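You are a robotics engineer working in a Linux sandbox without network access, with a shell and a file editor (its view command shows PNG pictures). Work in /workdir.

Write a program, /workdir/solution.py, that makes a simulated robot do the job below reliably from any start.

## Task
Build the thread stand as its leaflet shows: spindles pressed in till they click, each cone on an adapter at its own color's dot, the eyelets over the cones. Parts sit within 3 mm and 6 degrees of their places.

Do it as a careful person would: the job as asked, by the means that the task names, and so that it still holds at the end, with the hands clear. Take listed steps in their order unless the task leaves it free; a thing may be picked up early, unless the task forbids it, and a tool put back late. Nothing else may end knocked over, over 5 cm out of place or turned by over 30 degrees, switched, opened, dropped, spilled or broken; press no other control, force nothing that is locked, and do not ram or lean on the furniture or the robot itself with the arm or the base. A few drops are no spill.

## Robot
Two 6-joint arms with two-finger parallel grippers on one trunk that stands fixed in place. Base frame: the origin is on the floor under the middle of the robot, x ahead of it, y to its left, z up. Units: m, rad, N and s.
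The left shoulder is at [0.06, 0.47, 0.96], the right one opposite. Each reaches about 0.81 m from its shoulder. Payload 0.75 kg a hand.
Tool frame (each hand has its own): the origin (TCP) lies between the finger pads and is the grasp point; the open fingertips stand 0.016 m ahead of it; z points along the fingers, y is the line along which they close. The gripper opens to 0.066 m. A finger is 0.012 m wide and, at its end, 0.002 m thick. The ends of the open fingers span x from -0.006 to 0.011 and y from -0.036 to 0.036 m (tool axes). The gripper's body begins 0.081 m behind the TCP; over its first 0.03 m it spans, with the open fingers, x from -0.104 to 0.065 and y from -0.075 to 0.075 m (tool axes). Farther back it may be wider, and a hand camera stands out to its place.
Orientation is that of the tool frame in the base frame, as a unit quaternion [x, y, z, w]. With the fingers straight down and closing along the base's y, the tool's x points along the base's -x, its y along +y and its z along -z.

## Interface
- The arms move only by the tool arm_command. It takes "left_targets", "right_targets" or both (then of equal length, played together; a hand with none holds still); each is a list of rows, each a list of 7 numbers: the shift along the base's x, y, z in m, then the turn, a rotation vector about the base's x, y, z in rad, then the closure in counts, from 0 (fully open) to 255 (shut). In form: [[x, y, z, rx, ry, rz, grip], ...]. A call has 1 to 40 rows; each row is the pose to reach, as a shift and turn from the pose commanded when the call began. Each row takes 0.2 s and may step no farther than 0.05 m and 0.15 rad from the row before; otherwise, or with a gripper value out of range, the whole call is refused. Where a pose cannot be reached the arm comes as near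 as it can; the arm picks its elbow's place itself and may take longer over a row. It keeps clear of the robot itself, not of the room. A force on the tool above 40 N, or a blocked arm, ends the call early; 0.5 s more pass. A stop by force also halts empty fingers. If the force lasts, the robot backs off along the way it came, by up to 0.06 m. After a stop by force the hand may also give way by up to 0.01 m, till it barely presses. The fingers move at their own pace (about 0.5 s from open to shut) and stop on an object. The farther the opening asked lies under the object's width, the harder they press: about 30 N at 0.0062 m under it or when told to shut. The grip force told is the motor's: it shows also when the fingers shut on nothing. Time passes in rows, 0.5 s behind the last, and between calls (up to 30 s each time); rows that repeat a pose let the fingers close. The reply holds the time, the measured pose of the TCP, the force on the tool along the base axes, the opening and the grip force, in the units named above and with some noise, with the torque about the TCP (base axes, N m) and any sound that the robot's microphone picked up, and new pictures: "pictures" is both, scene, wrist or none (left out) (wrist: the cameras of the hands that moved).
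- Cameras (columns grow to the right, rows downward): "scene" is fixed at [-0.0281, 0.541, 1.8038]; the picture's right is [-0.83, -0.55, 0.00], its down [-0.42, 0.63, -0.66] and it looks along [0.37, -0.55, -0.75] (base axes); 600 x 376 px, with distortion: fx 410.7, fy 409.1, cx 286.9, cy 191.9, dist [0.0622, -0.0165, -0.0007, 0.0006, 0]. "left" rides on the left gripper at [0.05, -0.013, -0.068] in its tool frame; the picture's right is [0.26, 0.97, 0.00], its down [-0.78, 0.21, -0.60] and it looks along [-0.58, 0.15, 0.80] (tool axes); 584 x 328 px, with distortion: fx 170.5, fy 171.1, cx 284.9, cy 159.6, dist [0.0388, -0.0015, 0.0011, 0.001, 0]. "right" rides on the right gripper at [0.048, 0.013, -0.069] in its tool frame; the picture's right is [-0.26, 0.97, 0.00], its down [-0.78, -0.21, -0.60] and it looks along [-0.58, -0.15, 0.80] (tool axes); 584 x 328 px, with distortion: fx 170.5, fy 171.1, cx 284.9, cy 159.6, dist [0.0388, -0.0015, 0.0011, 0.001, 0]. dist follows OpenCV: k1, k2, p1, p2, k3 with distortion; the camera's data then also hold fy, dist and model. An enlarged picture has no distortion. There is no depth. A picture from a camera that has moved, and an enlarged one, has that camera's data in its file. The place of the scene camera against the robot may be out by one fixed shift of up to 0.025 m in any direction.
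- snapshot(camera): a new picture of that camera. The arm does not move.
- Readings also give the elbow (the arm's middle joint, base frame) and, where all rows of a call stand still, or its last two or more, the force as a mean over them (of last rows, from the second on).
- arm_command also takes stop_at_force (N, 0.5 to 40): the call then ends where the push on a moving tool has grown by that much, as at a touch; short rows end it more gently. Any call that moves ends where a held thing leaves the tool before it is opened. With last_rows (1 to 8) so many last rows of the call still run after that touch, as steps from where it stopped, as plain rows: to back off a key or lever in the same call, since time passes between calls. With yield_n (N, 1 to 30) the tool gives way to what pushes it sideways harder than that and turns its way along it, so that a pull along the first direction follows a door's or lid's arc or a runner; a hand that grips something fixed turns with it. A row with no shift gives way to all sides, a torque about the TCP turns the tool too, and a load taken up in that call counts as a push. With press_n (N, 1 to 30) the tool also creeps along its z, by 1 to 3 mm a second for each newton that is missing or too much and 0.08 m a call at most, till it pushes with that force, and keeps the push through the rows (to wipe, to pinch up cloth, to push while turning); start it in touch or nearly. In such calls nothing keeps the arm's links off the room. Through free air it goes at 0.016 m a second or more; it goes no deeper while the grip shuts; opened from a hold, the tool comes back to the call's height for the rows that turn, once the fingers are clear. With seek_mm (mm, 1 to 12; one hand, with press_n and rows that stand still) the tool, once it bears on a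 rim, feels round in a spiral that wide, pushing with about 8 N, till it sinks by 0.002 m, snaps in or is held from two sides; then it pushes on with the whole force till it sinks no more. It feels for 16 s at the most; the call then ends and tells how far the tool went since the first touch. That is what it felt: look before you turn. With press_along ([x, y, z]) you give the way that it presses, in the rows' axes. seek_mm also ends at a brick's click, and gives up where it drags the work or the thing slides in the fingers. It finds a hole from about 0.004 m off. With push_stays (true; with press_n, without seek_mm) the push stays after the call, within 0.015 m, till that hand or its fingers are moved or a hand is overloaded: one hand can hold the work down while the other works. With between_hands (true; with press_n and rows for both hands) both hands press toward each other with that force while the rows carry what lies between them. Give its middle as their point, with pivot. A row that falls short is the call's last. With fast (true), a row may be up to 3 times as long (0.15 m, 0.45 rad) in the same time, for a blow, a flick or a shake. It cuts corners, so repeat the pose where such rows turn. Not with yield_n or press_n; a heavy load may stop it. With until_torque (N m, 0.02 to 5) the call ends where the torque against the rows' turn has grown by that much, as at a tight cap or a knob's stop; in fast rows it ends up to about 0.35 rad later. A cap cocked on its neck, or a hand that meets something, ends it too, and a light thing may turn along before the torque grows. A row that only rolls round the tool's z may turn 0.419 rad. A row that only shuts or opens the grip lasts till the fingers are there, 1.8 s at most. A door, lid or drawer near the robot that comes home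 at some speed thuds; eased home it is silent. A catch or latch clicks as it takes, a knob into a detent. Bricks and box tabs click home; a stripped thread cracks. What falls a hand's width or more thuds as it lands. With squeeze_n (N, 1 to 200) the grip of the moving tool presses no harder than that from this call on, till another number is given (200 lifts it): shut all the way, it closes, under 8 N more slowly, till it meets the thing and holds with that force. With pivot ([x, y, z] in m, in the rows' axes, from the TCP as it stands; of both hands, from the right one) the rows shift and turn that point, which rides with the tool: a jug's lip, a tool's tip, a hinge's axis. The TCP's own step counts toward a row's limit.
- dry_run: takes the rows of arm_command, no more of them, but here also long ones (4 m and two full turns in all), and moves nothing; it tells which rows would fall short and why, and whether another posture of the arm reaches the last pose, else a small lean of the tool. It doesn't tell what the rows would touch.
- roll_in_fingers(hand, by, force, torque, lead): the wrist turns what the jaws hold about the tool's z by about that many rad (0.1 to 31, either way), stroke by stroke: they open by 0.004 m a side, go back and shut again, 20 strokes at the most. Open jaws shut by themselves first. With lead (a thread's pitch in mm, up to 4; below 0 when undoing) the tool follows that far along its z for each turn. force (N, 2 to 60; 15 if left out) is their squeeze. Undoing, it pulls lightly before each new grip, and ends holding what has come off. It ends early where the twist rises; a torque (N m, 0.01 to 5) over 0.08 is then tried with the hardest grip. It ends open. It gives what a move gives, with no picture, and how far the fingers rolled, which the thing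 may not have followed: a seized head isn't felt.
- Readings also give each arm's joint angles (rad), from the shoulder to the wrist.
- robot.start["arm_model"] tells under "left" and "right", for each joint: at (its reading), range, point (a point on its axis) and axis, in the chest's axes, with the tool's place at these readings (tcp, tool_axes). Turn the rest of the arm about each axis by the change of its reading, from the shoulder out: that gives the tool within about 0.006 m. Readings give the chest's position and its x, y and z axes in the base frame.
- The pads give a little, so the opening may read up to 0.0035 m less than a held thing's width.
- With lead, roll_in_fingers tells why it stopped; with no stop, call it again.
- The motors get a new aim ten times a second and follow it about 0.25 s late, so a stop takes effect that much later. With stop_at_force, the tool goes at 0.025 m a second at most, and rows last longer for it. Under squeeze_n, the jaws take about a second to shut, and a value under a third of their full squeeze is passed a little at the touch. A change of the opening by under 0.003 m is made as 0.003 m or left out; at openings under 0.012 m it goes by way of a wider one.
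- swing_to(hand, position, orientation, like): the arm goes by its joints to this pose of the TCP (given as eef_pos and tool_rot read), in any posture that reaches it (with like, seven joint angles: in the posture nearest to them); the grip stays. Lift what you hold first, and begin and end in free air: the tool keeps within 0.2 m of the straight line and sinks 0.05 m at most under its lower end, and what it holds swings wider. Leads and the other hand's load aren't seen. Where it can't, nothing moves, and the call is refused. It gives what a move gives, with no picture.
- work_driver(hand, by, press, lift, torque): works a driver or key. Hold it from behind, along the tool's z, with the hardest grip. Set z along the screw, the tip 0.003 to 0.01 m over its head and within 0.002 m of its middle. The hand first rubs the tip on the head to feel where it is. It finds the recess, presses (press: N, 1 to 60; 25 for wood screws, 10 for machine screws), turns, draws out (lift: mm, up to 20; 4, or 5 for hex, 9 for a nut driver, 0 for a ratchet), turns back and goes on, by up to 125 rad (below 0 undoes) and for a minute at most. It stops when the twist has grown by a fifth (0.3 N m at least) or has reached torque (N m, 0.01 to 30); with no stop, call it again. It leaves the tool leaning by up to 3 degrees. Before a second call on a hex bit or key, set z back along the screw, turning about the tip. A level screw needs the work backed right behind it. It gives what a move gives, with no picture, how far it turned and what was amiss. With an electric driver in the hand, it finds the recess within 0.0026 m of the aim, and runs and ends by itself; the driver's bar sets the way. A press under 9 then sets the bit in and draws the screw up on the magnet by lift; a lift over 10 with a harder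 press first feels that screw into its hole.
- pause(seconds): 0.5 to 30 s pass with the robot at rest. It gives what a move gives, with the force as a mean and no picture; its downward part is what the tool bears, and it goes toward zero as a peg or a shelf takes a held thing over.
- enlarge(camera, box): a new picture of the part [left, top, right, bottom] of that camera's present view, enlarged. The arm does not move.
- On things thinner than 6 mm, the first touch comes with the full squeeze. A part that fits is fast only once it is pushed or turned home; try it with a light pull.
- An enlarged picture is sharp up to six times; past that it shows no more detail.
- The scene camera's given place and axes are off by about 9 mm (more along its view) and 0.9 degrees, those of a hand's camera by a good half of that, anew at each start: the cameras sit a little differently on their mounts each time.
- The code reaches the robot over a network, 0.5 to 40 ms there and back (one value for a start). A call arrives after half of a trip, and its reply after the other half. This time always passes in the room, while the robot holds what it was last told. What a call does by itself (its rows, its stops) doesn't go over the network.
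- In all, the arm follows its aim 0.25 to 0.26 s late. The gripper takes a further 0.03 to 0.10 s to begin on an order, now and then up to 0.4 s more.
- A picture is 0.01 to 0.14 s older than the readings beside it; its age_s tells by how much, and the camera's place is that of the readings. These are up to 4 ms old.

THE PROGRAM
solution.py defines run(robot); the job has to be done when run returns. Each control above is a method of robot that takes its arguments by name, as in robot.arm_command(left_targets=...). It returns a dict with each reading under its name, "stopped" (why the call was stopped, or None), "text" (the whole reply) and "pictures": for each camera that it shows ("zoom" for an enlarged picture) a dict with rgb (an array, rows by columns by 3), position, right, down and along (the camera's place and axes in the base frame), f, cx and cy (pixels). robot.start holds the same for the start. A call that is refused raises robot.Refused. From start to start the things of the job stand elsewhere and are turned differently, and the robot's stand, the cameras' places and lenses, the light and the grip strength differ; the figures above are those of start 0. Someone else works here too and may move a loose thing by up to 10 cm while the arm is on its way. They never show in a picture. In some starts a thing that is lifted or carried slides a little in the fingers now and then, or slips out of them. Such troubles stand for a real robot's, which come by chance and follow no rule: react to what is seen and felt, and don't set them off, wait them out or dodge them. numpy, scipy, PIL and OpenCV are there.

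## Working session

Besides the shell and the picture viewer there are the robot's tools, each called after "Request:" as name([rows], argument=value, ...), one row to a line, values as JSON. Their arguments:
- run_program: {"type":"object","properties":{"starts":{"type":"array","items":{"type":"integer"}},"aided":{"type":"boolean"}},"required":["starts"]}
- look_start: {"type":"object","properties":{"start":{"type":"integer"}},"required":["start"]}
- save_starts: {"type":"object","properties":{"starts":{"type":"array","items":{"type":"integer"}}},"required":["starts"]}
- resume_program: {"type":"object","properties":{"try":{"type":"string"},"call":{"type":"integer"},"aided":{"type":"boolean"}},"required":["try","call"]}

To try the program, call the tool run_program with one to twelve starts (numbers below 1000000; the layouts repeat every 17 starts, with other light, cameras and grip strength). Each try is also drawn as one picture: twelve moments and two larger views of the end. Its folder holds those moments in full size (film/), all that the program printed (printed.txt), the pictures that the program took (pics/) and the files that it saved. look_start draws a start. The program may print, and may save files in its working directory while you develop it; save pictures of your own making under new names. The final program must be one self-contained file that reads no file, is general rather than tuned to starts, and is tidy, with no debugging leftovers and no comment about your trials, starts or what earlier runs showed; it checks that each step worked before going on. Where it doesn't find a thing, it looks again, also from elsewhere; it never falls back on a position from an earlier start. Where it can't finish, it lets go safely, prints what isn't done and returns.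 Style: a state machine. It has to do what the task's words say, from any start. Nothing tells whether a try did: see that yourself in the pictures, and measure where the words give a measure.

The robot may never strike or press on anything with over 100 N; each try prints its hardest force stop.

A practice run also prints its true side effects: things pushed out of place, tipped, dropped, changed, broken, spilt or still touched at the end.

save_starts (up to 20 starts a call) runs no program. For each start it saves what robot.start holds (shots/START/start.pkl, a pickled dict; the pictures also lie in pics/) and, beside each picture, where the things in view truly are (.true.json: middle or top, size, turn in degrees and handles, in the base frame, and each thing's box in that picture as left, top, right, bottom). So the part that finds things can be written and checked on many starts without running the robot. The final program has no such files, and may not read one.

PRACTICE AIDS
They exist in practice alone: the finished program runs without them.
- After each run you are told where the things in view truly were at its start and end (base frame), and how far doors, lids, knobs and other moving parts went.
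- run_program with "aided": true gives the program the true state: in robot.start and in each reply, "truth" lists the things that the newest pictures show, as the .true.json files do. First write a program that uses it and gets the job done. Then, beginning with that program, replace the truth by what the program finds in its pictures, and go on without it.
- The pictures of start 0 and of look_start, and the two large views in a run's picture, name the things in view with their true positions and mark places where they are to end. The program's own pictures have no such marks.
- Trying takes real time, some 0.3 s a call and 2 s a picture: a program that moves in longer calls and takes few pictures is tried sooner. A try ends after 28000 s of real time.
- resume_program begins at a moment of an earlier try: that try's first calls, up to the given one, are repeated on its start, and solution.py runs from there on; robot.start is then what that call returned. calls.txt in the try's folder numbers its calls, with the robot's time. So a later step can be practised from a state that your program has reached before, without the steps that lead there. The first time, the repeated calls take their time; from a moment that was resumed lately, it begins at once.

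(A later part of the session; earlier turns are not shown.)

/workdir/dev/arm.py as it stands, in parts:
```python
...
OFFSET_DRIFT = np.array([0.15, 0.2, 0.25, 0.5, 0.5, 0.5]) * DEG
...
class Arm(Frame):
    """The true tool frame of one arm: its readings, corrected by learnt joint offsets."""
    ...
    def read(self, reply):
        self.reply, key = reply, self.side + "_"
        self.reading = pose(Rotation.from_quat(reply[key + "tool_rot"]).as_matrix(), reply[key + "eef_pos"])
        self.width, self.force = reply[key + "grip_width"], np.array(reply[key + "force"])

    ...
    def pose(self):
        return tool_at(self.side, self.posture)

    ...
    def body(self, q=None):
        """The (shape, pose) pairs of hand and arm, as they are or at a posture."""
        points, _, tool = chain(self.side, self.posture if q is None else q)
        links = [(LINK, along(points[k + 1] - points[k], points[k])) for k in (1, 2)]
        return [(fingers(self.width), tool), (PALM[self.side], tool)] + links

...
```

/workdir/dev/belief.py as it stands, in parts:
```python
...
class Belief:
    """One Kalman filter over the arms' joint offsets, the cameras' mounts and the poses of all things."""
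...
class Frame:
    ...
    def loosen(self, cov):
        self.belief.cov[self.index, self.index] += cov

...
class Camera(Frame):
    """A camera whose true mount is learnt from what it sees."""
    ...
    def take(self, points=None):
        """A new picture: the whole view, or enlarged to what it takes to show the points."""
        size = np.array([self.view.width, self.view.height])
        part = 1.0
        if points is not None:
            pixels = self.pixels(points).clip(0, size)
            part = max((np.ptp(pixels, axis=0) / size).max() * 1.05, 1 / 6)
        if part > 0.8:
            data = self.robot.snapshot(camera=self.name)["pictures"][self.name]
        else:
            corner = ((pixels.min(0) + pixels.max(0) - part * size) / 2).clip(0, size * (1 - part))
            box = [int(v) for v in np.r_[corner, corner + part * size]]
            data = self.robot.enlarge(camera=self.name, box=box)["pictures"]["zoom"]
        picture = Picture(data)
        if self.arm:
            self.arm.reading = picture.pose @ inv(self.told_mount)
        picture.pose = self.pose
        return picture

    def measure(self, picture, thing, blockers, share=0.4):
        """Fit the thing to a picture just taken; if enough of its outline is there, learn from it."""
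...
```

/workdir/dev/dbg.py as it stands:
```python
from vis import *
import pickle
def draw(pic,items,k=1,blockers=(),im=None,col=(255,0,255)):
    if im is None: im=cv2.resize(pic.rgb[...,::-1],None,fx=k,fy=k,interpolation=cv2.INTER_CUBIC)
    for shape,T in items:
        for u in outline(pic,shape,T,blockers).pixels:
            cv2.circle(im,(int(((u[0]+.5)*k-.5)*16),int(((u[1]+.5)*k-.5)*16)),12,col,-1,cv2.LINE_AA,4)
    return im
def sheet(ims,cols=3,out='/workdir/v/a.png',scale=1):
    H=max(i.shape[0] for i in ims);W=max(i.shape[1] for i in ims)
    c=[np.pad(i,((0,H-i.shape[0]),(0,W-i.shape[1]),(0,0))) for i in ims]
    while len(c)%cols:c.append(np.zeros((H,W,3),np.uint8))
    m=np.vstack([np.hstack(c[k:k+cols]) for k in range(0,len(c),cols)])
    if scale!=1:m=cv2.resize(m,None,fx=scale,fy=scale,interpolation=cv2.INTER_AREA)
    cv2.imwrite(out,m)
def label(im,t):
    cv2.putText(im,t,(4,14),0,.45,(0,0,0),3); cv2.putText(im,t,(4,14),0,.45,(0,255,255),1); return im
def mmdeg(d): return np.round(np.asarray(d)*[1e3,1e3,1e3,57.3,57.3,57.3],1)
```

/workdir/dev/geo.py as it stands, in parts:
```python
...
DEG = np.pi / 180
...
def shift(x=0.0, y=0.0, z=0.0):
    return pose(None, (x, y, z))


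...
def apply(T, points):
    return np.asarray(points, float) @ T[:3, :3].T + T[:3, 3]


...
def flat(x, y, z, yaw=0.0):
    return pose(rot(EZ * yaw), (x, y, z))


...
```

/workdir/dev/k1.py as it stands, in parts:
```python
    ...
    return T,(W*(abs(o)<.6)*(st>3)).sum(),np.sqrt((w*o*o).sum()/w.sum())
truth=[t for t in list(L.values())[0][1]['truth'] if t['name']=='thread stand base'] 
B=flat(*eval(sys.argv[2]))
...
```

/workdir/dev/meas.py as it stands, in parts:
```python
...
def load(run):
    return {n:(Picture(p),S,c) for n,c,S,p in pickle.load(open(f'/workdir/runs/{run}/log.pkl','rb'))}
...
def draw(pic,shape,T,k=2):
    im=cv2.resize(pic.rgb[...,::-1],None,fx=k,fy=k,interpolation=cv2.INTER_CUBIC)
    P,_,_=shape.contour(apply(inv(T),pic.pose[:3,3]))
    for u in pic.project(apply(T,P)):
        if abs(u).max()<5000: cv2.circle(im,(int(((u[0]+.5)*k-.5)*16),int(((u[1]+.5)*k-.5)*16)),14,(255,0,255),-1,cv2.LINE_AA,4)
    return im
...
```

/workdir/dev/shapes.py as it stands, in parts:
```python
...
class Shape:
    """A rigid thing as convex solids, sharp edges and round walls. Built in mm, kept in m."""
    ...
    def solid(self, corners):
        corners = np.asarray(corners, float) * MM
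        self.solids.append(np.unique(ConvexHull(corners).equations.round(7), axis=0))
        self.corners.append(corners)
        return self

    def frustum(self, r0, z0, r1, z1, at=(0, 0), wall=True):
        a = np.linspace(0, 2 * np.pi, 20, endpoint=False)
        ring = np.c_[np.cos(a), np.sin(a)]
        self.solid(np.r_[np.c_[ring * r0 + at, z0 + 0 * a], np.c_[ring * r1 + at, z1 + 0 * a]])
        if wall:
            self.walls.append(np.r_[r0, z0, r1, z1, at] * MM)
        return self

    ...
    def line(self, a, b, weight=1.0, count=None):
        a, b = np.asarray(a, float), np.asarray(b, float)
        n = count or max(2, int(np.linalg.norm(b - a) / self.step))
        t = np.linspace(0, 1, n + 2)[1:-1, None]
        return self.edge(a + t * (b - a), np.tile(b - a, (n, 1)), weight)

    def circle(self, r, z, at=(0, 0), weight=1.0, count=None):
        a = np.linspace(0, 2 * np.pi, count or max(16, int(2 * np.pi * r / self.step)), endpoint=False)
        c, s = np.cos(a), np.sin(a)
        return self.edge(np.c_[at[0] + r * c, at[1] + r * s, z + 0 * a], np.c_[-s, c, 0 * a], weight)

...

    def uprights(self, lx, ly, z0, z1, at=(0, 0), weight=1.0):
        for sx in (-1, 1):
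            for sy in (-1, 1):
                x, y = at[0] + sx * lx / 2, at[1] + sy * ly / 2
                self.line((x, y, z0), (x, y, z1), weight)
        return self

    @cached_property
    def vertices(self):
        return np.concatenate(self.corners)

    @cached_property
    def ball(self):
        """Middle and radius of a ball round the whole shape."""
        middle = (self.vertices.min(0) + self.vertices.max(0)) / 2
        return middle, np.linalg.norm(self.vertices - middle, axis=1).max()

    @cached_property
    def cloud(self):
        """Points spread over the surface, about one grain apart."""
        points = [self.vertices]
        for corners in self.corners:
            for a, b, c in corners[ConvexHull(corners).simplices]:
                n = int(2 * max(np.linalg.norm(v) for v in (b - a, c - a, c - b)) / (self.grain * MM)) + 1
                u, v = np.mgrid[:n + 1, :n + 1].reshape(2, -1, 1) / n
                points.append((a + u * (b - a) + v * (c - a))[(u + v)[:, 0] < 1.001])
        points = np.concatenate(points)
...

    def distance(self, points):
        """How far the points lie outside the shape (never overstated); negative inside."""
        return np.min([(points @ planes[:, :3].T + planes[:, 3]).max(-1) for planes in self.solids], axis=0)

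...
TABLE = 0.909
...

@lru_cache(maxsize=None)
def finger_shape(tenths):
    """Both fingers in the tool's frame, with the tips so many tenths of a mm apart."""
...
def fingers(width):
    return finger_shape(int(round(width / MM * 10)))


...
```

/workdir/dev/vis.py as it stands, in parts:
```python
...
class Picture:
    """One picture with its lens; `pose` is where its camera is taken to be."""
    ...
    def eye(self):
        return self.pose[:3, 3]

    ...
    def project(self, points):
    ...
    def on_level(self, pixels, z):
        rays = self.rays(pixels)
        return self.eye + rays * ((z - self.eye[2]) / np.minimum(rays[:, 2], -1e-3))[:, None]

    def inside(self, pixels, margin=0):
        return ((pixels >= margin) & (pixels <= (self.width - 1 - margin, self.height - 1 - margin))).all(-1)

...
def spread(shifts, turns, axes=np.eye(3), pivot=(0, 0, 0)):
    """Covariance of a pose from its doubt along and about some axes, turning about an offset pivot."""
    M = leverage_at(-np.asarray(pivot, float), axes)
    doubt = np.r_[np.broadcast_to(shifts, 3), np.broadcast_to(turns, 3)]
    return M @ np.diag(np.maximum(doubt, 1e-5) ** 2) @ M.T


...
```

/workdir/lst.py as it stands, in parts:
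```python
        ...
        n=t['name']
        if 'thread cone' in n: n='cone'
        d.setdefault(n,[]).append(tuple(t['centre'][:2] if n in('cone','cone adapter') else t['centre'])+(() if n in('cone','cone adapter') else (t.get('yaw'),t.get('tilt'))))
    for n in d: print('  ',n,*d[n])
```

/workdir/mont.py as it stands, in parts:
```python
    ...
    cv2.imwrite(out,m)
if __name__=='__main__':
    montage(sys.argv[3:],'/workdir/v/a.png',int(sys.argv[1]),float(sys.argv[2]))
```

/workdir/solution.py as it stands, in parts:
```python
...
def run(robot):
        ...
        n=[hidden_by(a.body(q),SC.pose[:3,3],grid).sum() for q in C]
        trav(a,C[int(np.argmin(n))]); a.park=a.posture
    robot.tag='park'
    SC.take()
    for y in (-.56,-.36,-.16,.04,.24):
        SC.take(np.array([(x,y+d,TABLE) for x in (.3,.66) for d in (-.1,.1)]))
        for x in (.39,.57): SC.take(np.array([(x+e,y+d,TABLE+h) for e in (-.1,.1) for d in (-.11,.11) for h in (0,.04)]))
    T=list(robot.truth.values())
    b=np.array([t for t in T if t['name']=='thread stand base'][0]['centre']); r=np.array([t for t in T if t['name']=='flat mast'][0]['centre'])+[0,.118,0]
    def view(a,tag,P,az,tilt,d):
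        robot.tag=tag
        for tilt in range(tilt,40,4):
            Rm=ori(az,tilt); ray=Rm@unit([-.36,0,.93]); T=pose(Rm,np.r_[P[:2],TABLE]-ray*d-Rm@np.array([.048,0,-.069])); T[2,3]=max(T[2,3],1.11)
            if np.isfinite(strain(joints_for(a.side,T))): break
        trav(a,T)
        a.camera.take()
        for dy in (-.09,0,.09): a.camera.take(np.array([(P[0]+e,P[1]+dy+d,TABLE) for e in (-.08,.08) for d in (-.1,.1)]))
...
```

```bash
cd /workdir && mkdir -p data && for f in runs/01[012]_start1*/log.pkl; do n=$(echo $f | sed 's/.*start\([0-9]*\).*/\1/'); cp $f data/$((n%17)).pkl; done; ls data; cd dev; python - <<'EOF'
from dbg import *
D=pickle.load(open('../data/3.pkl','rb'))
ims=[label(p['rgb'][...,::-1].copy(),f"{i} {t} {c} {b}") for i,(t,c,b,p) in enumerate(D['log'])]
print(len(ims)); sheet(ims,6,scale=.55)
import collections
for L in range(17):
    D=pickle.load(open(f'../data/{L}.pkl','rb'))
    for t in D['truth']:
        if not any(k in t['name'] for k in('cone','mast','bar','base','rack')) and L in(0,3,8,12): print(L,t)
EOF
```

```text
0.pkl
1.pkl
10.pkl
11.pkl
12.pkl
13.pkl
14.pkl
15.pkl
16.pkl
2.pkl
3.pkl
4.pkl
5.pkl
6.pkl
7.pkl
8.pkl
9.pkl
40
0 {'name': 'red thread drawer', 'centre': [0.767, 0.543, 1.086], 'handles': [[0.671, 0.543, 1.084]], 'moves': 'slides', 'axis': [-1.0, 0.0, 0.0], 'now': 0.0, 'shut_open': [0.0, 0.135]}
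0 {'name': 'flower vase', 'centre': [0.7, -0.52, 1.009], 'size': [0.112, 0.107, 0.201], 'yaw': 90.0, 'tilt': 0, 'foot_top_z': [0.909, 1.11]}
0 {'name': 'thread stand leaflet', 'centre': [0.732, -0.228, 1.042], 'size': [0.42, 0.193, 0.265], 'yaw': -87.0, 'tilt': 0, 'foot_top_z': [0.909, 1.174]}
3 {'name': 'thimble', 'centre': [0.54, 0.03, 0.92], 'size': [0.02, 0.02, 0.022], 'yaw': 90.0, 'tilt': 0, 'foot_top_z': [0.909, 0.931]}
3 {'name': 'thread stand leaflet', 'centre': [0.69, -0.157, 1.042], 'size': [0.42, 0.193, 0.265], 'yaw': -91.0, 'tilt': 0, 'foot_top_z': [0.909, 1.174]}
3 {'name': 'flower vase', 'centre': [0.65, -0.47, 1.009], 'size': [0.112, 0.107, 0.201], 'yaw': 90.0, 'tilt': 0, 'foot_top_z': [0.909, 1.11]}
8 {'name': 'thread stand leaflet', 'centre': [0.694, -0.24, 1.042], 'size': [0.42, 0.193, 0.265], 'yaw': -90.0, 'tilt': 0, 'foot_top_z': [0.909, 1.174]}
8 {'name': 'flower vase', 'centre': [0.65, -0.52, 1.009], 'size': [0.112, 0.107, 0.201], 'yaw': 90.0, 'tilt': 0, 'foot_top_z': [0.909, 1.11]}
12 {'name': 'spool of red thread', 'centre': [0.586, 0.113, 0.93], 'size': [0.029, 0.028, 0.042], 'yaw': 93.0, 'tilt': 0, 'foot_top_z': [0.909, 0.951]}
12 {'name': 'thread stand leaflet', 'centre': [0.784, -0.213, 1.042], 'size': [0.42, 0.193, 0.265], 'yaw': -91.0, 'tilt': 0, 'foot_top_z': [0.909, 1.174]}
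12 {'name': 'thimble', 'centre': [0.64, -0.02, 0.92], 'size': [0.02, 0.02, 0.022], 'yaw': 90.0, 'tilt': 0, 'foot_top_z': [0.909, 0.931]}
12 {'name': 'flower vase', 'centre': [0.75, -0.52, 1.009], 'size': [0.112, 0.107, 0.201], 'yaw': 90.0, 'tilt': 0, 'foot_top_z': [0.909, 1.11]}
```

View /workdir/v/a.png

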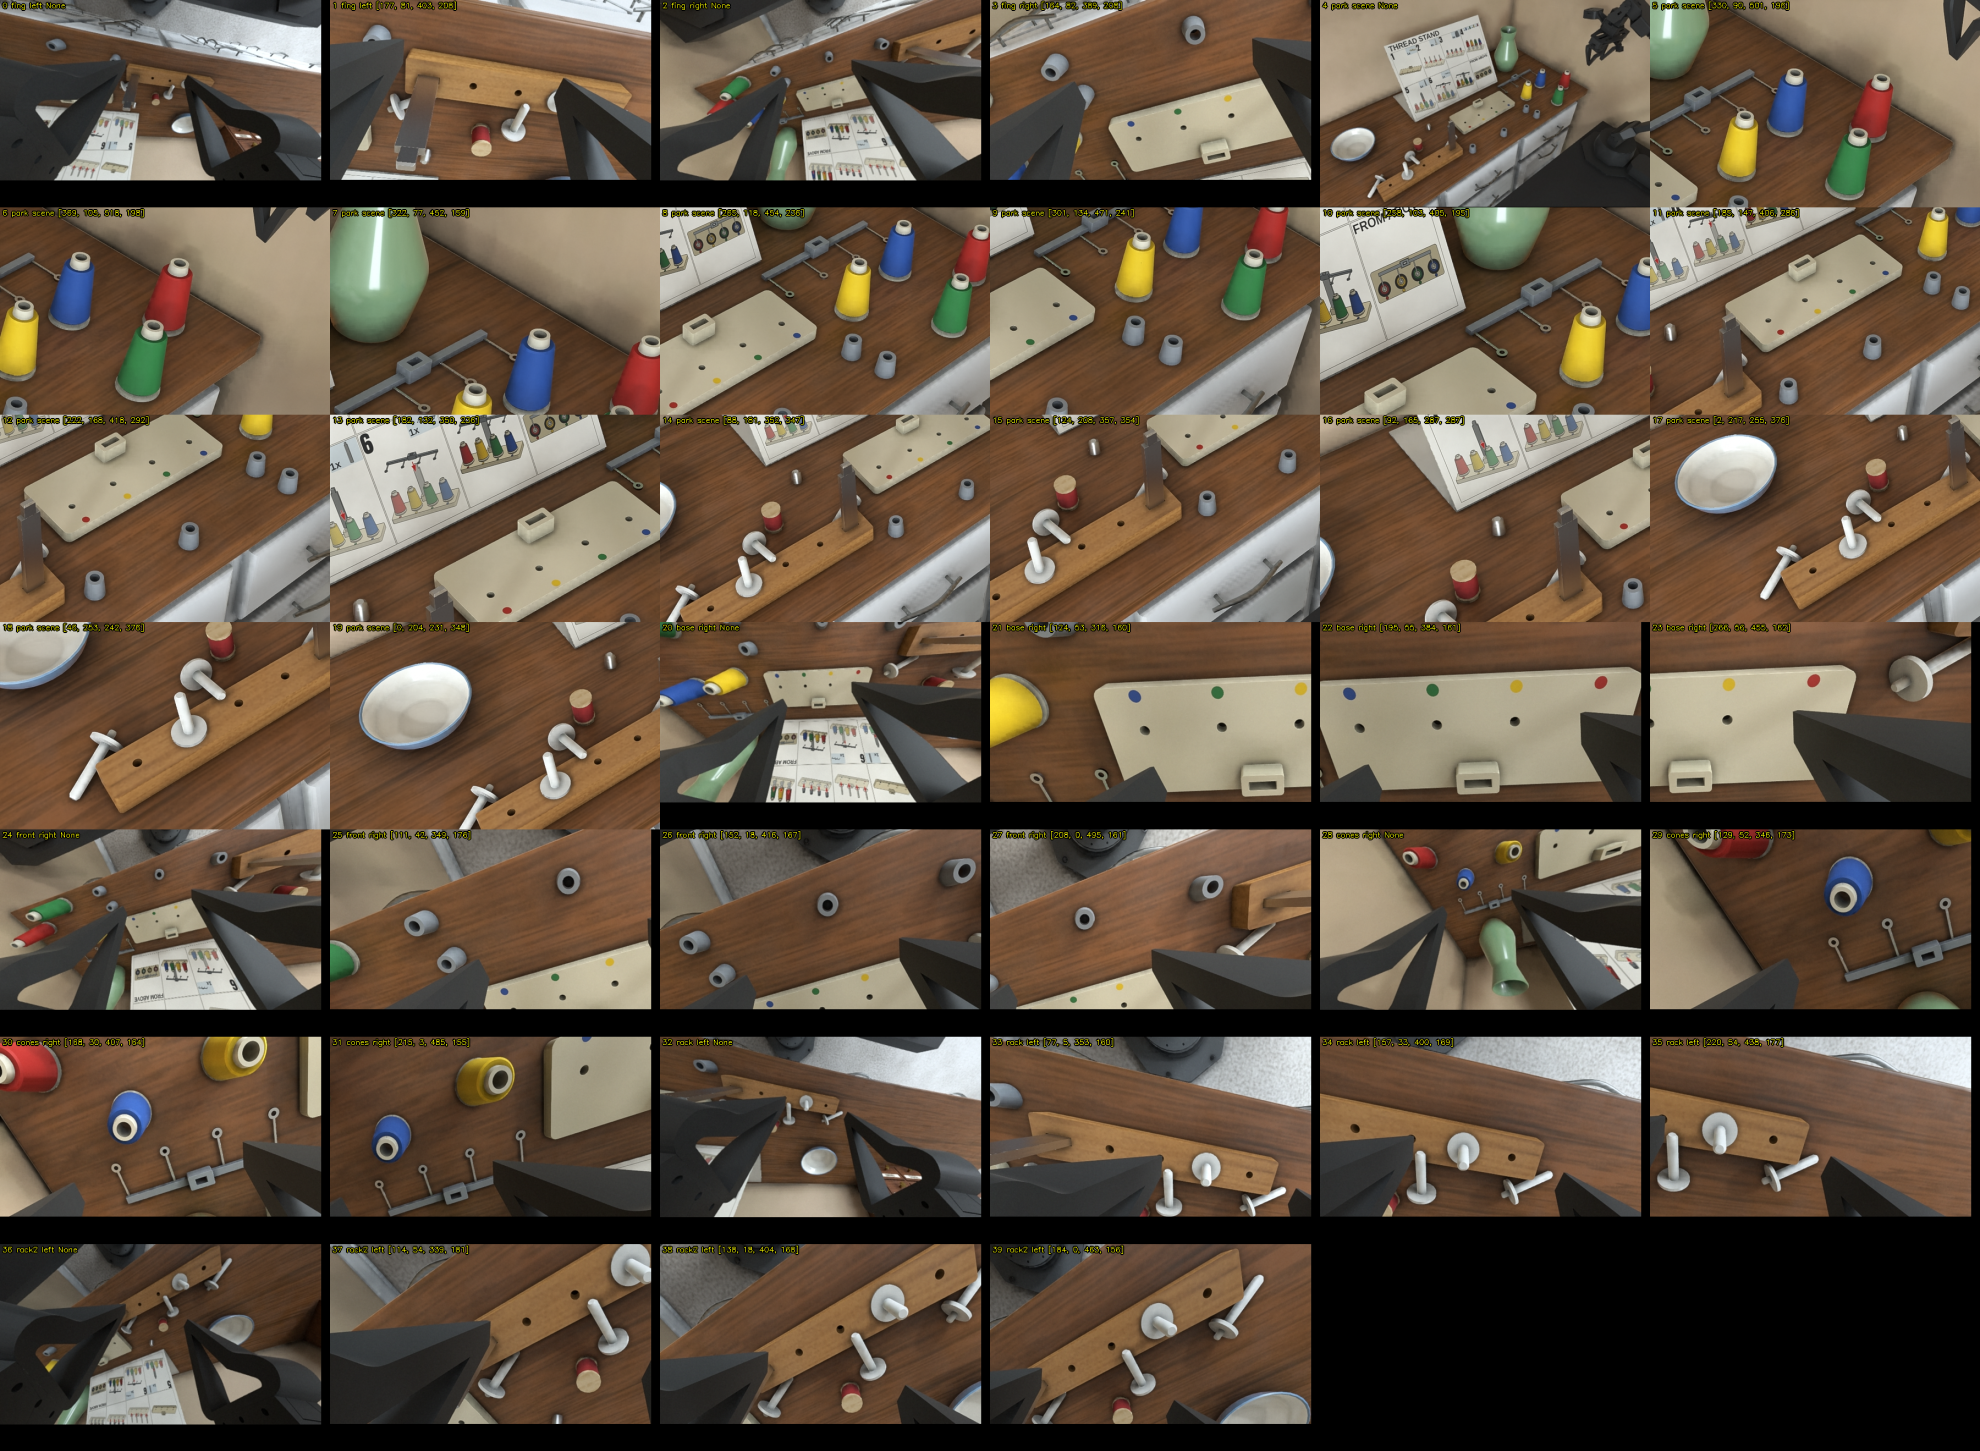

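```bash
cd /workdir/dev && python - <<'EOF'
s=open('belief.py').read()
s=s.replace('''        picture = Picture(data)
        if self.arm:''','''        return self.develop(data)

    def develop(self, data):
        picture = Picture(data)
        if self.arm:''')
open('belief.py','w').write(s)
EOF
cat > c1.py <<'EOF'
from dbg import *
from arm import *
np.set_printoptions(precision=2,suppress=True,linewidth=200)
class Thing(Frame):
    def __init__(s,b,name,shape,T,cov,parent=None):
        super().__init__(b,T,cov,parent); s.shape=shape; s.name=name
class Fake:
    def __init__(s,D): s.start=D['start']
def truth_things(D):
    out=[]
    for t in D['truth']:
        n=t['name'];c=t['centre'];yaw=(t.get('yaw',0)+90)*DEG
        if n=='thread stand base': out.append(('base',BASE,flat(c[0],c[1],TABLE,yaw)))
        if n=='cone adapter': out.append(('adapter',ADAPTER,flat(c[0],c[1],TABLE)))
        if 'thread cone' in n: out.append((n.split()[0],CONE,flat(c[0],c[1],TABLE)))
        if n=='flat mast':
            T=flat(c[0],c[1],TABLE+.006,yaw); out.append(('mast',MAST,T)); out.append(('rack',RACK,T@shift(*-RACK_SLOT)))
        if n=='thread guide bar': out.append(('bar',BAR,flat(c[0],c[1],TABLE,yaw)@shift(.021)))
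        if n=='cone spindle' and t['tilt']==0: out.append(('spindle',SPINDLE,flat(c[0],c[1],TABLE+RACK_TOP)))
    return sorted(out,key=lambda t:['base','rack','yellow','red','green','blue','adapter','spindle','bar','mast'].index(t[0]))
def mask(pic,shape,T):
    m=np.zeros(pic.rgb.shape[:2],np.uint8)
    for c in shape.corners:
        cv2.fillConvexPoly(m,cv2.convexHull(pic.project(apply(T,c)).round().astype(np.int32)),1)
    return m
if __name__=='__main__':
  rows=[]
  for L in range(17):
    D=pickle.load(open(f'../data/{L}.pkl','rb')); rb=Fake(D)
    B=Belief(); A={s:Arm(B,rb,s) for s in('left','right')}; C={s:A[s].camera for s in A}; C['scene']=Camera(B,rb,'scene')
    th=[Thing(B,n,sh,T,spread([.0005,.0005,.0002],[0,0,.005 if n in('base','rack','mast','bar') else 0])) for n,sh,T in truth_things(D)]
    F={s:Thing(B,'f',fingers(.066),np.eye(4),spread(0,0),A[s]) for s in A}
    order=[11,12,13,8,14,5,6,7,9,10,15,16,17,18,19,0,1,2,3,22,21,23,20]+list(range(24,40))
    for i in order:
        tag,cam,box,data=D['log'][i]; c=C[cam]; p=c.develop(data)
        if tag=='fing': c.measure(p,F[cam],[]); continue
        if cam!='scene': A[cam].loosen(np.diag(OFFSET_DRIFT**2)*.3)
        bl=[] if cam=='scene' else A[cam].body()[:1]
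        ok=[]
        for t in th:
            if p.inside(p.project(apply(t.pose,t.shape.vertices))).mean()>.45:
                if c.measure(p,t,bl+[(o.shape,o.pose) for o in th if o is not t],.62): ok.append(t)
        p.pose=c.pose
        if not ok: continue
        M={t:mask(p,t.shape,t.pose) for t in th}; allm=sum(M.values())+sum(mask(p,*b) for b in bl)
        vv,uu=np.mgrid[:p.height:4,:p.width:4]; W=p.on_level(np.c_[uu.ravel(),vv.ravel()],TABLE)
        tb=(W[:,0]>.36)&(W[:,0]<.6)&(W[:,1]>-.6)&(allm[vv.ravel(),uu.ravel()]==0)
        if tb.sum()<100: continue
        im=cv2.GaussianBlur(p.rgb.astype(np.float32),(0,0),1); tp=im[vv.ravel()[tb],uu.ravel()[tb]]
        rows.append((L,i,cam,'table',np.median(tp,0),tp[::max(1,len(tp)//300)]))
        for t in ok:
            m=cv2.erode(((M[t]>0)&(allm==1)).astype(np.uint8),np.ones((5,5)))>0
            if m.sum()>30: px=im[m]; rows.append((L,i,cam,t.name,np.median(tp,0),px[::max(1,len(px)//300)]))
    print(L,len(rows),A['left'].offset/DEG,A['right'].offset/DEG,flush=True)
  pickle.dump(rows,open('../data/colours.pkl','wb'))
EOF
time python c1.py
```

```text
0 170 [ 0.29 -0.28  0.32 -1.56 -0.76  0.07] [ 1.04 -0.27  0.54 -2.26 -0.77  4.38]
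1 331 [ 0.78 -1.44  2.21 -3.21 -2.53 -2.26] [-1.23 -0.66  0.96  2.56 -1.27 -6.83]
2 506 [ 1.22  1.03 -1.69 -1.55  3.01  0.27] [ 1.1   0.09 -0.17 -2.4   0.18  2.49]
3 669 [ 0.05  0.95 -1.42  0.96  2.16  4.02] [-0.66 -0.69  1.08  1.77 -1.4   4.17]
4 855 [ 1.69  1.17 -1.95 -2.41  2.92  2.24] [-2.14  1.02 -1.38  4.64  1.62 -0.91]
5 1024 [ 1.6  -0.07  0.08 -3.83  0.75  0.83] [-0.03  1.04 -1.39 -0.13  2.46  2.63]
6 1167 [ 0.13 -0.34  0.72 -0.99 -0.83 -3.17] [ 1.45  0.45 -0.67 -3.26  0.59 -1.62]
7 1326 [-0.18  0.47 -0.68  0.86  0.59 -0.34] [-0.19  0.88 -1.11  0.39  1.33  3.06]
8 1478 [-1.49  0.65 -0.74  3.61 -0.47  3.28] [ 0.14 -0.29  0.49 -0.26 -0.72  2.42]
9 1654 [-0.96 -0.03  0.23  1.94 -0.31 -0.97] [ 1.02 -0.91  1.5  -2.13 -1.57  0.48]
10 1840 [-0.63 -1.23  1.88 -0.56 -2.65 -2.89] [ 0.3   0.67 -0.91 -0.72  1.12  1.53]
11 1995 [ 0.56  0.39 -0.67 -0.77  0.59  5.34] [ 1.71  0.21 -0.32 -3.72 -0.    2.83]
12 2162 [ 1.41  1.06 -1.94 -2.24  2.76 -0.52] [ 0.52 -0.95  1.32 -1.2  -1.3  -0.6 ]
13 2331 [-0.06 -0.52  0.86 -0.73 -1.66 -0.06] [-0.09  0.85 -1.12  0.65  1.46 -0.26]
14 2506 [ 0.04 -0.11  0.44 -0.22 -0.01  0.09] [-1.02  0.01  0.03  2.22 -0.03  2.88]
15 2660 [-0.67  0.86 -1.02  2.57  1.13 -0.07] [ 0.03 -1.06  1.49 -0.01 -1.93  0.34]
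16 2826 [ 0.14 -0.7   1.33  0.16 -0.36  5.19] [ 0.29 -0.48  0.75 -0.71 -0.99  2.41]
real	1m28.933s
user	2m34.482s
sys	0m0.984s
```

```bash
cd /workdir/dev && cat > c2.py <<'EOF'
import pickle,numpy as np,cv2
np.set_printoptions(precision=2,suppress=True,linewidth=200)
R=pickle.load(open('../data/colours.pkl','rb'))
def feat(px):
    l=np.log(np.asarray(px)+4); return np.stack([l[...,0]-l[...,1],l[...,2]-l[...,1],l[...,1]],-1)
names=['table','base','rack','adapter','bar','spindle','mast','red','yellow','green','blue']
cols=[(0,70,140),(0,200,200),(0,140,255),(200,100,100),(255,0,255),(255,255,255),(120,120,120),(0,0,255),(0,255,255),(0,200,0),(255,100,0)]
im=np.zeros((700,1800,3),np.uint8)
for n,c in zip(names,cols):
    r=[x for x in R if x[3]==n]
    med=np.array([np.median(feat(x[5]),0) for x in r]); ref=np.array([feat(x[4]) for x in r])
    allp=np.concatenate([feat(x[5])-feat(x[4])*[0,0,1] for x in r])
    print(n.ljust(8),len(r),'med',np.median(med,0),'sd',med.std(0),'rel sd',(med-ref).std(0),'| px 5/50/95',*np.percentile(allp,[5,50,95],axis=0).T)
    for p in allp[::max(1,len(allp)//2500)]:
        cv2.circle(im,(int(300+p[0]*450),int(300-p[1]*330)),1,c,-1)
        cv2.circle(im,(int(1300+(p[0]-p[1])*300),int(480-p[2]*220)),1,c,-1)
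cv2.imwrite('../v/a.png',im)
for L in range(17):
    print(L,*[ (cam,)+tuple(np.median(np.concatenate([feat(x[5]) for x in R if x[0]==L and x[2]==cam and x[3]==n] or [np.zeros((1,3))]),0)[:2] for n in('table','adapter','base')) for cam in('scene','right')]) if L<6 else 0
EOF
python c2.py | sed 's/array//g'
```

```text
table    584 med [ 0.36 -0.37  4.25] sd [0.05 0.05 0.14] rel sd [0.01 0.02 0.01] | px 5/50/95 [0.07 0.36 0.45] [-0.49 -0.37 -0.07] [-0.34 -0.    0.41]
base     223 med [ 0.06 -0.17  5.08] sd [0.03 0.03 0.12] rel sd [0.02 0.04 0.08] | px 5/50/95 [0.01 0.06 0.14] [-0.24 -0.17 -0.11] [0.57 0.88 1.02]
rack     277 med [ 0.32 -0.47  4.71] sd [0.04 0.06 0.15] rel sd [0.03 0.05 0.12] | px 5/50/95 [0.26 0.32 0.42] [-0.61 -0.47 -0.35] [-0.17  0.4   0.59]
adapter  733 med [-0.02  0.02  4.77] sd [0.05 0.04 0.23] rel sd [0.04 0.05 0.2 ] | px 5/50/95 [-0.1  -0.02  0.12] [-0.12  0.01  0.08] [-0.81  0.52  0.81]
bar      168 med [-0.02 -0.    4.61] sd [0.04 0.05 0.15] rel sd [0.03 0.06 0.1 ] | px 5/50/95 [-0.09 -0.01  0.12] [-0.2  -0.01  0.06] [-0.19  0.43  0.65]
spindle  120 med [ 0.   -0.02  5.46] sd [0.04 0.03 0.14] rel sd [0.06 0.08 0.14] | px 5/50/95 [-0.04  0.    0.1 ] [-0.09 -0.01  0.01] [0.76 1.16 1.29]
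mast     92 med [ 0.13 -0.1   4.37] sd [0.09 0.08 0.18] rel sd [0.07 0.06 0.22] | px 5/50/95 [-0.01  0.14  0.29] [-0.25 -0.1   0.01] [-0.15  0.13  0.65]
red      130 med [ 1.09 -0.09  3.99] sd [0.09 0.04 0.15] rel sd [0.08 0.05 0.12] | px 5/50/95 [0.02 1.09 1.24] [-0.22 -0.1  -0.03] [-0.71 -0.2   0.98]
yellow   184 med [ 0.16 -1.25  5.09] sd [0.04 0.13 0.25] rel sd [0.04 0.13 0.26] | px 5/50/95 [0.01 0.15 0.28] [-1.49 -1.25 -0.1 ] [0.04 0.9  1.19]
green    171 med [-0.72 -0.52  4.83] sd [0.15 0.06 0.24] rel sd [0.15 0.06 0.23] | px 5/50/95 [-0.82 -0.69  0.04] [-0.63 -0.51 -0.09] [-0.18  0.62  1.03]
blue     144 med [-0.41  0.57  4.38] sd [0.07 0.06 0.16] rel sd [0.07 0.08 0.12] | px 5/50/95 [-0.52 -0.4   0.05] [-0.13  0.56  0.64] [-0.3   0.22  1.02]
0 ('scene', ([ 0.3 , -0.35], dtype=float32), ([-0.1 ,  0.06], dtype=float32), ([ 0.01, -0.15], dtype=float32)) ('right', ([ 0.32, -0.31], dtype=float32), ([-0.05,  0.04], dtype=float32), ([ 0.02, -0.13], dtype=float32))
1 ('scene', ([ 0.35, -0.36], dtype=float32), ([-0.03,  0.01], dtype=float32), ([ 0.04, -0.16], dtype=float32)) ('right', ([ 0.37, -0.4 ], dtype=float32), ([ 0.02, -0.05], dtype=float32), ([ 0.08, -0.22], dtype=float32))
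2 ('scene', ([ 0.4 , -0.41], dtype=float32), ([-0.02,  0.04], dtype=float32), ([ 0.09, -0.18], dtype=float32)) ('right', ([ 0.36, -0.34], dtype=float32), ([-0.  ,  0.02], dtype=float32), ([ 0.07, -0.17], dtype=float32))
3 ('scene', ([ 0.36, -0.39], dtype=float32), ([-0.05,  0.04], dtype=float32), ([ 0.05, -0.16], dtype=float32)) ('right', ([ 0.34, -0.35], dtype=float32), ([-0.03,  0.  ], dtype=float32), ([ 0.05, -0.16], dtype=float32))
4 ('scene', ([ 0.39, -0.43], dtype=float32), ([-0.02,  0.01], dtype=float32), ([ 0.08, -0.19], dtype=float32)) ('right', ([ 0.38, -0.39], dtype=float32), ([ 0.01, -0.02], dtype=float32), ([ 0.08, -0.2 ], dtype=float32))
5 ('scene', ([ 0.36, -0.38], dtype=float32), ([-0.03,  0.02], dtype=float32), ([ 0.07, -0.19], dtype=float32)) ('right', ([ 0.39, -0.4 ], dtype=float32), ([ 0.03, -0.06], dtype=float32), ([ 0.1 , -0.24], dtype=float32))
```

View /workdir/v/a.png

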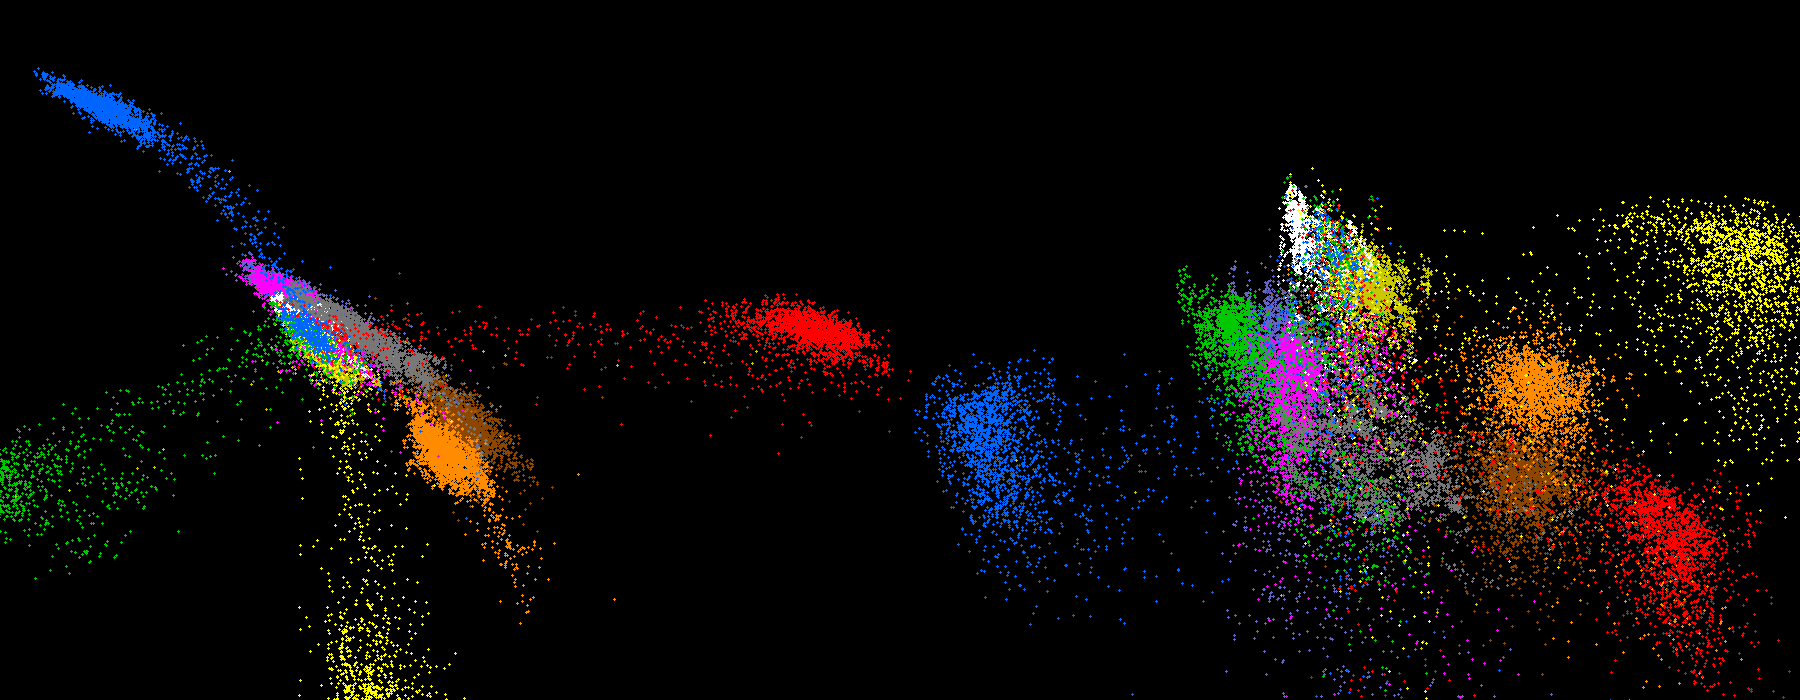

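```bash
cd /workdir/dev && cat > c3.py <<'EOF'
from c1 import *
ims=[]
for L,i in ((3,5),(3,17),(7,4),(11,4),(9,17),(12,16)):
    D=pickle.load(open(f'../data/{L}.pkl','rb')); p=D['log'][i][3]['rgb']
    l=np.log(cv2.GaussianBlur(p.astype(np.float32),(0,0),1)+4); warm=l[...,0]-l[...,2]; hue=l[...,0]+l[...,2]-2*l[...,1]
    ims+= [p[...,::-1].copy(),cv2.applyColorMap(((warm+.2)*220).clip(0,255).astype(np.uint8),cv2.COLORMAP_TURBO),cv2.applyColorMap(((hue+.5)*400).clip(0,255).astype(np.uint8),cv2.COLORMAP_TURBO)]
sheet(ims,6,scale=.55)
# measure leaflet, vase, dish, spool outlines in a calibrated scene camera
D=pickle.load(open('../data/11.pkl','rb'))
EOF
python c3.py
```

```text
(no output)
```

View /workdir/v/a.png

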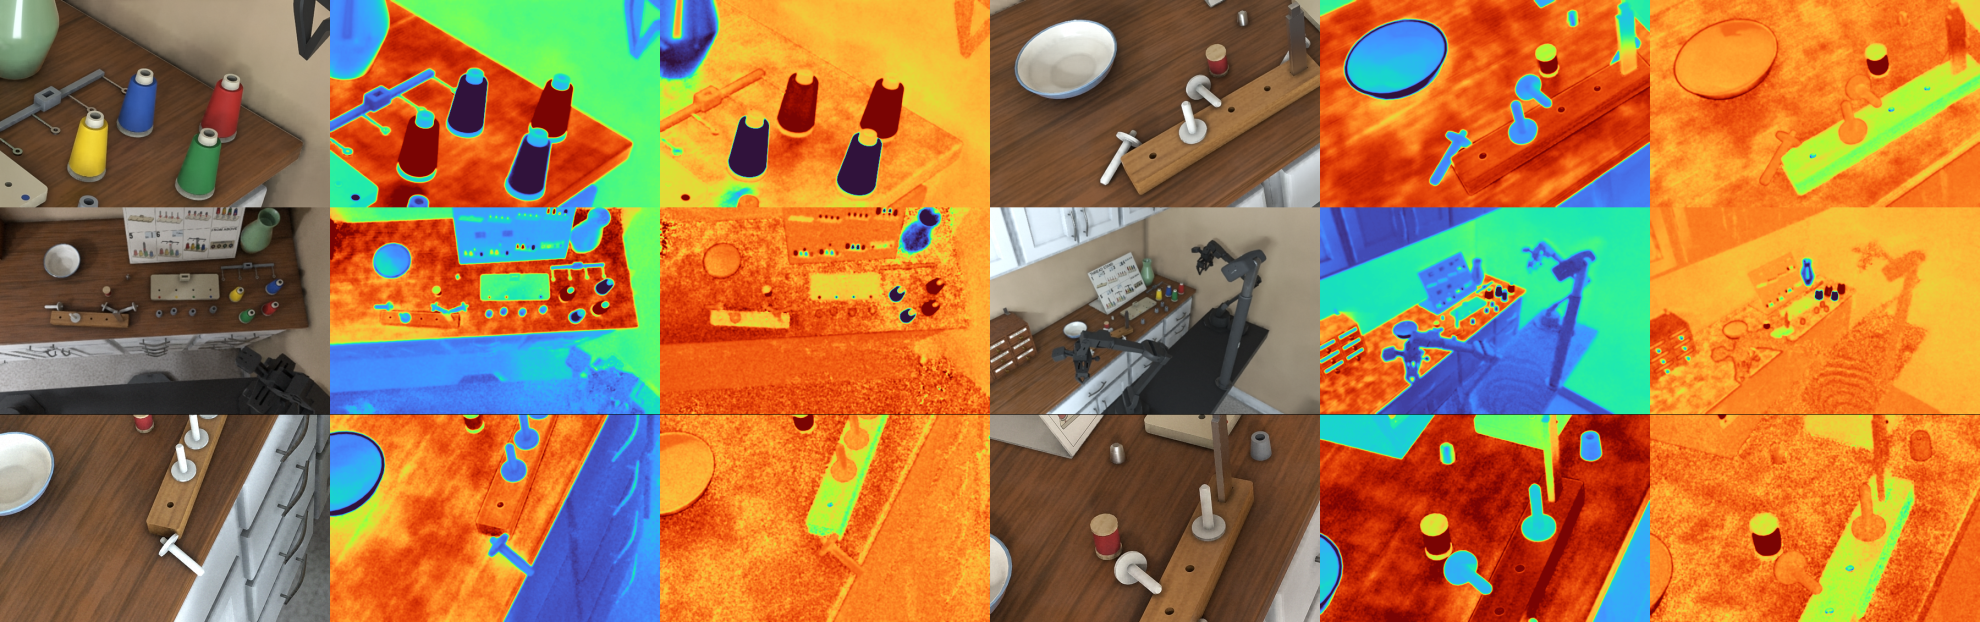

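```bash
cd /workdir/dev && python - <<'EOF'
s=open('shapes.py').read()
s=s.replace('''    def distance(self, points):''','''    @cached_property
    def core(self):
        """Some points well inside the shape, where a picture must show its colour."""
        rng = np.random.default_rng(0)
        areas = np.array([ConvexHull(corners).area for corners in self.corners])
        points = []
        for corners, n in zip(self.corners, np.round(72 * areas / areas.sum()).astype(int)):
            a, b = rng.choice(corners, (2, n))
            points.append(0.8 * (a + rng.random((n, 1)) * (b - a)) + 0.2 * corners.mean(0))
        return np.concatenate(points)

    def distance(self, points):''')
s=s.replace('''@lru_cache(maxsize=None)
def finger_shape''','''def turned_shape(step, *profile):
    """A round thing from its (radius, height) pairs."""
    s = Shape(step, 2 * step)
    for low, high in zip(profile, profile[1:]):
        s.frustum(*low, *high)
    return s.circle(*profile[0]).circle(*profile[-1])


def leaflet_shape():
    s = Shape(8.0, 20.0).solid([(x, y, z) for x, z in ((-96, 0), (96, 0), (38, 265)) for y in (-210, 210)])
    for x, z in ((-96, 0), (38, 265)):
        s.line((x, -210, z), (x, 210, z))
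    return s.line((-96, -210, 0), (38, -210, 265)).line((-96, 210, 0), (38, 210, 265))


@lru_cache(maxsize=None)
def finger_shape''')
s=s.replace('''LINK = ''','''LEAFLET, VASE = leaflet_shape(), turned_shape(5.0, (36, 0), (55, 65), (47, 110), (25, 155), (35, 201))
DISH, SPOOL = turned_shape(5.0, (32, 0), (58, 18), (70, 42)), turned_shape(2.0, (14, 0), (14, 42))
THIMBLE = turned_shape(1.5, (10, 0), (8, 18), (5, 22))
LINK = ''')
open('shapes.py','w').write(s)
EOF
cat > c4.py <<'EOF'
from c1 import *
ims=[]
for L,idx in ((3,(4,7,19,16)),(0,(4,7,19,16)),(12,(4,7,19,16))):
    D=pickle.load(open(f'../data/{L}.pkl','rb')); rb=Fake(D); B=Belief(); c=Camera(B,rb,'scene')
    th=[Thing(B,n,sh,T,spread([.0005,.0005,.0002],[0,0,.005 if n in('base','rack','mast','bar') else 0])) for n,sh,T in truth_things(D)]
    for i in [11,12,13,8,14,5,6,7,9,10,15,16,17,18,19]:
        p=c.develop(D['log'][i][3])
        for t in th:
            if p.inside(p.project(apply(t.pose,t.shape.vertices))).mean()>.45: c.measure(p,t,[(o.shape,o.pose) for o in th if o is not t],.62)
    it=[]
    for t in D['truth']:
        sh={'flower vase':VASE,'thread stand leaflet':LEAFLET,'thimble':THIMBLE,'spool of red thread':SPOOL,'pin dish':DISH}.get(t['name'])
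        if sh: it.append((sh,flat(*t['centre'][:2],TABLE,(t['yaw']+90)*DEG)))
    for i in idx:
        p=c.develop(D['log'][i][3]); its=list(it)
        if i==19:
            u=np.array([[.61 if L==3 else .66 if L==0 else .71,.28 if L else .28]]); f=fit([p],DISH,flat(*u[0],TABLE),spread([.03,.03,0],0)); its.append((DISH,f.pose)); print(f.pose[:3,3],f.share)
        ims.append(draw(p,its))
sheet(ims,4,scale=.82)
R=pickle.load(open('../data/colours.pkl','rb'))
for L in (1,7,11):
  for cam in('scene','right'):
    l=np.log(np.array([x[4] for x in R if x[0]==L and x[2]==cam and x[3]=='table'])+4); print(L,cam,(l[:,0]+l[:,2]-2*l[:,1]).round(2),(l[:,0]-l[:,2]).round(2))
EOF
python c4.py
```

```text
[0.61 0.28 0.91] 0.713159430587717
[0.66 0.23 0.91] 0.6685685344267757
[0.71 0.23 0.91] 0.7246664134572278
1 scene [-0.01 -0.01 -0.02 -0.03 -0.   -0.04 -0.03 -0.06 -0.03 -0.06  0.   -0.   -0.    0.02] [0.72 0.7  0.7  0.74 0.68 0.74 0.74 0.77 0.73 0.77 0.68 0.71 0.66 0.6 ]
1 right [-0.02 -0.11  0.   -0.03 -0.05 -0.05 -0.03 -0.02  0.01 -0.04 -0.03 -0.03] [0.77 0.86 0.74 0.77 0.78 0.83 0.79 0.76 0.71 0.79 0.74 0.71]
7 scene [ 0.    0.01 -0.   -0.01  0.02 -0.02 -0.02 -0.03 -0.01 -0.03  0.03  0.03  0.06] [0.77 0.75 0.77 0.78 0.7  0.78 0.78 0.82 0.77 0.82 0.69 0.68 0.61]
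7 right [ 0.   -0.06  0.01 -0.02 -0.03 -0.05 -0.03  0.01 -0.02 -0.04 -0.01 -0.  ] [0.65 0.76 0.65 0.68 0.67 0.74 0.72 0.66 0.62 0.75 0.67 0.63]
11 scene [-0.03 -0.05 -0.03 -0.05 -0.01 -0.06 -0.05 -0.05 -0.05 -0.06 -0.03  0.05] [0.67 0.7  0.68 0.68 0.58 0.69 0.69 0.68 0.69 0.68 0.61 0.6 ]
11 right [-0.04 -0.08 -0.01 -0.04 -0.06 -0.06 -0.04 -0.02 -0.02 -0.06 -0.05 -0.04] [0.74 0.8  0.71 0.73 0.73 0.78 0.75 0.73 0.65 0.8  0.75 0.71]
```

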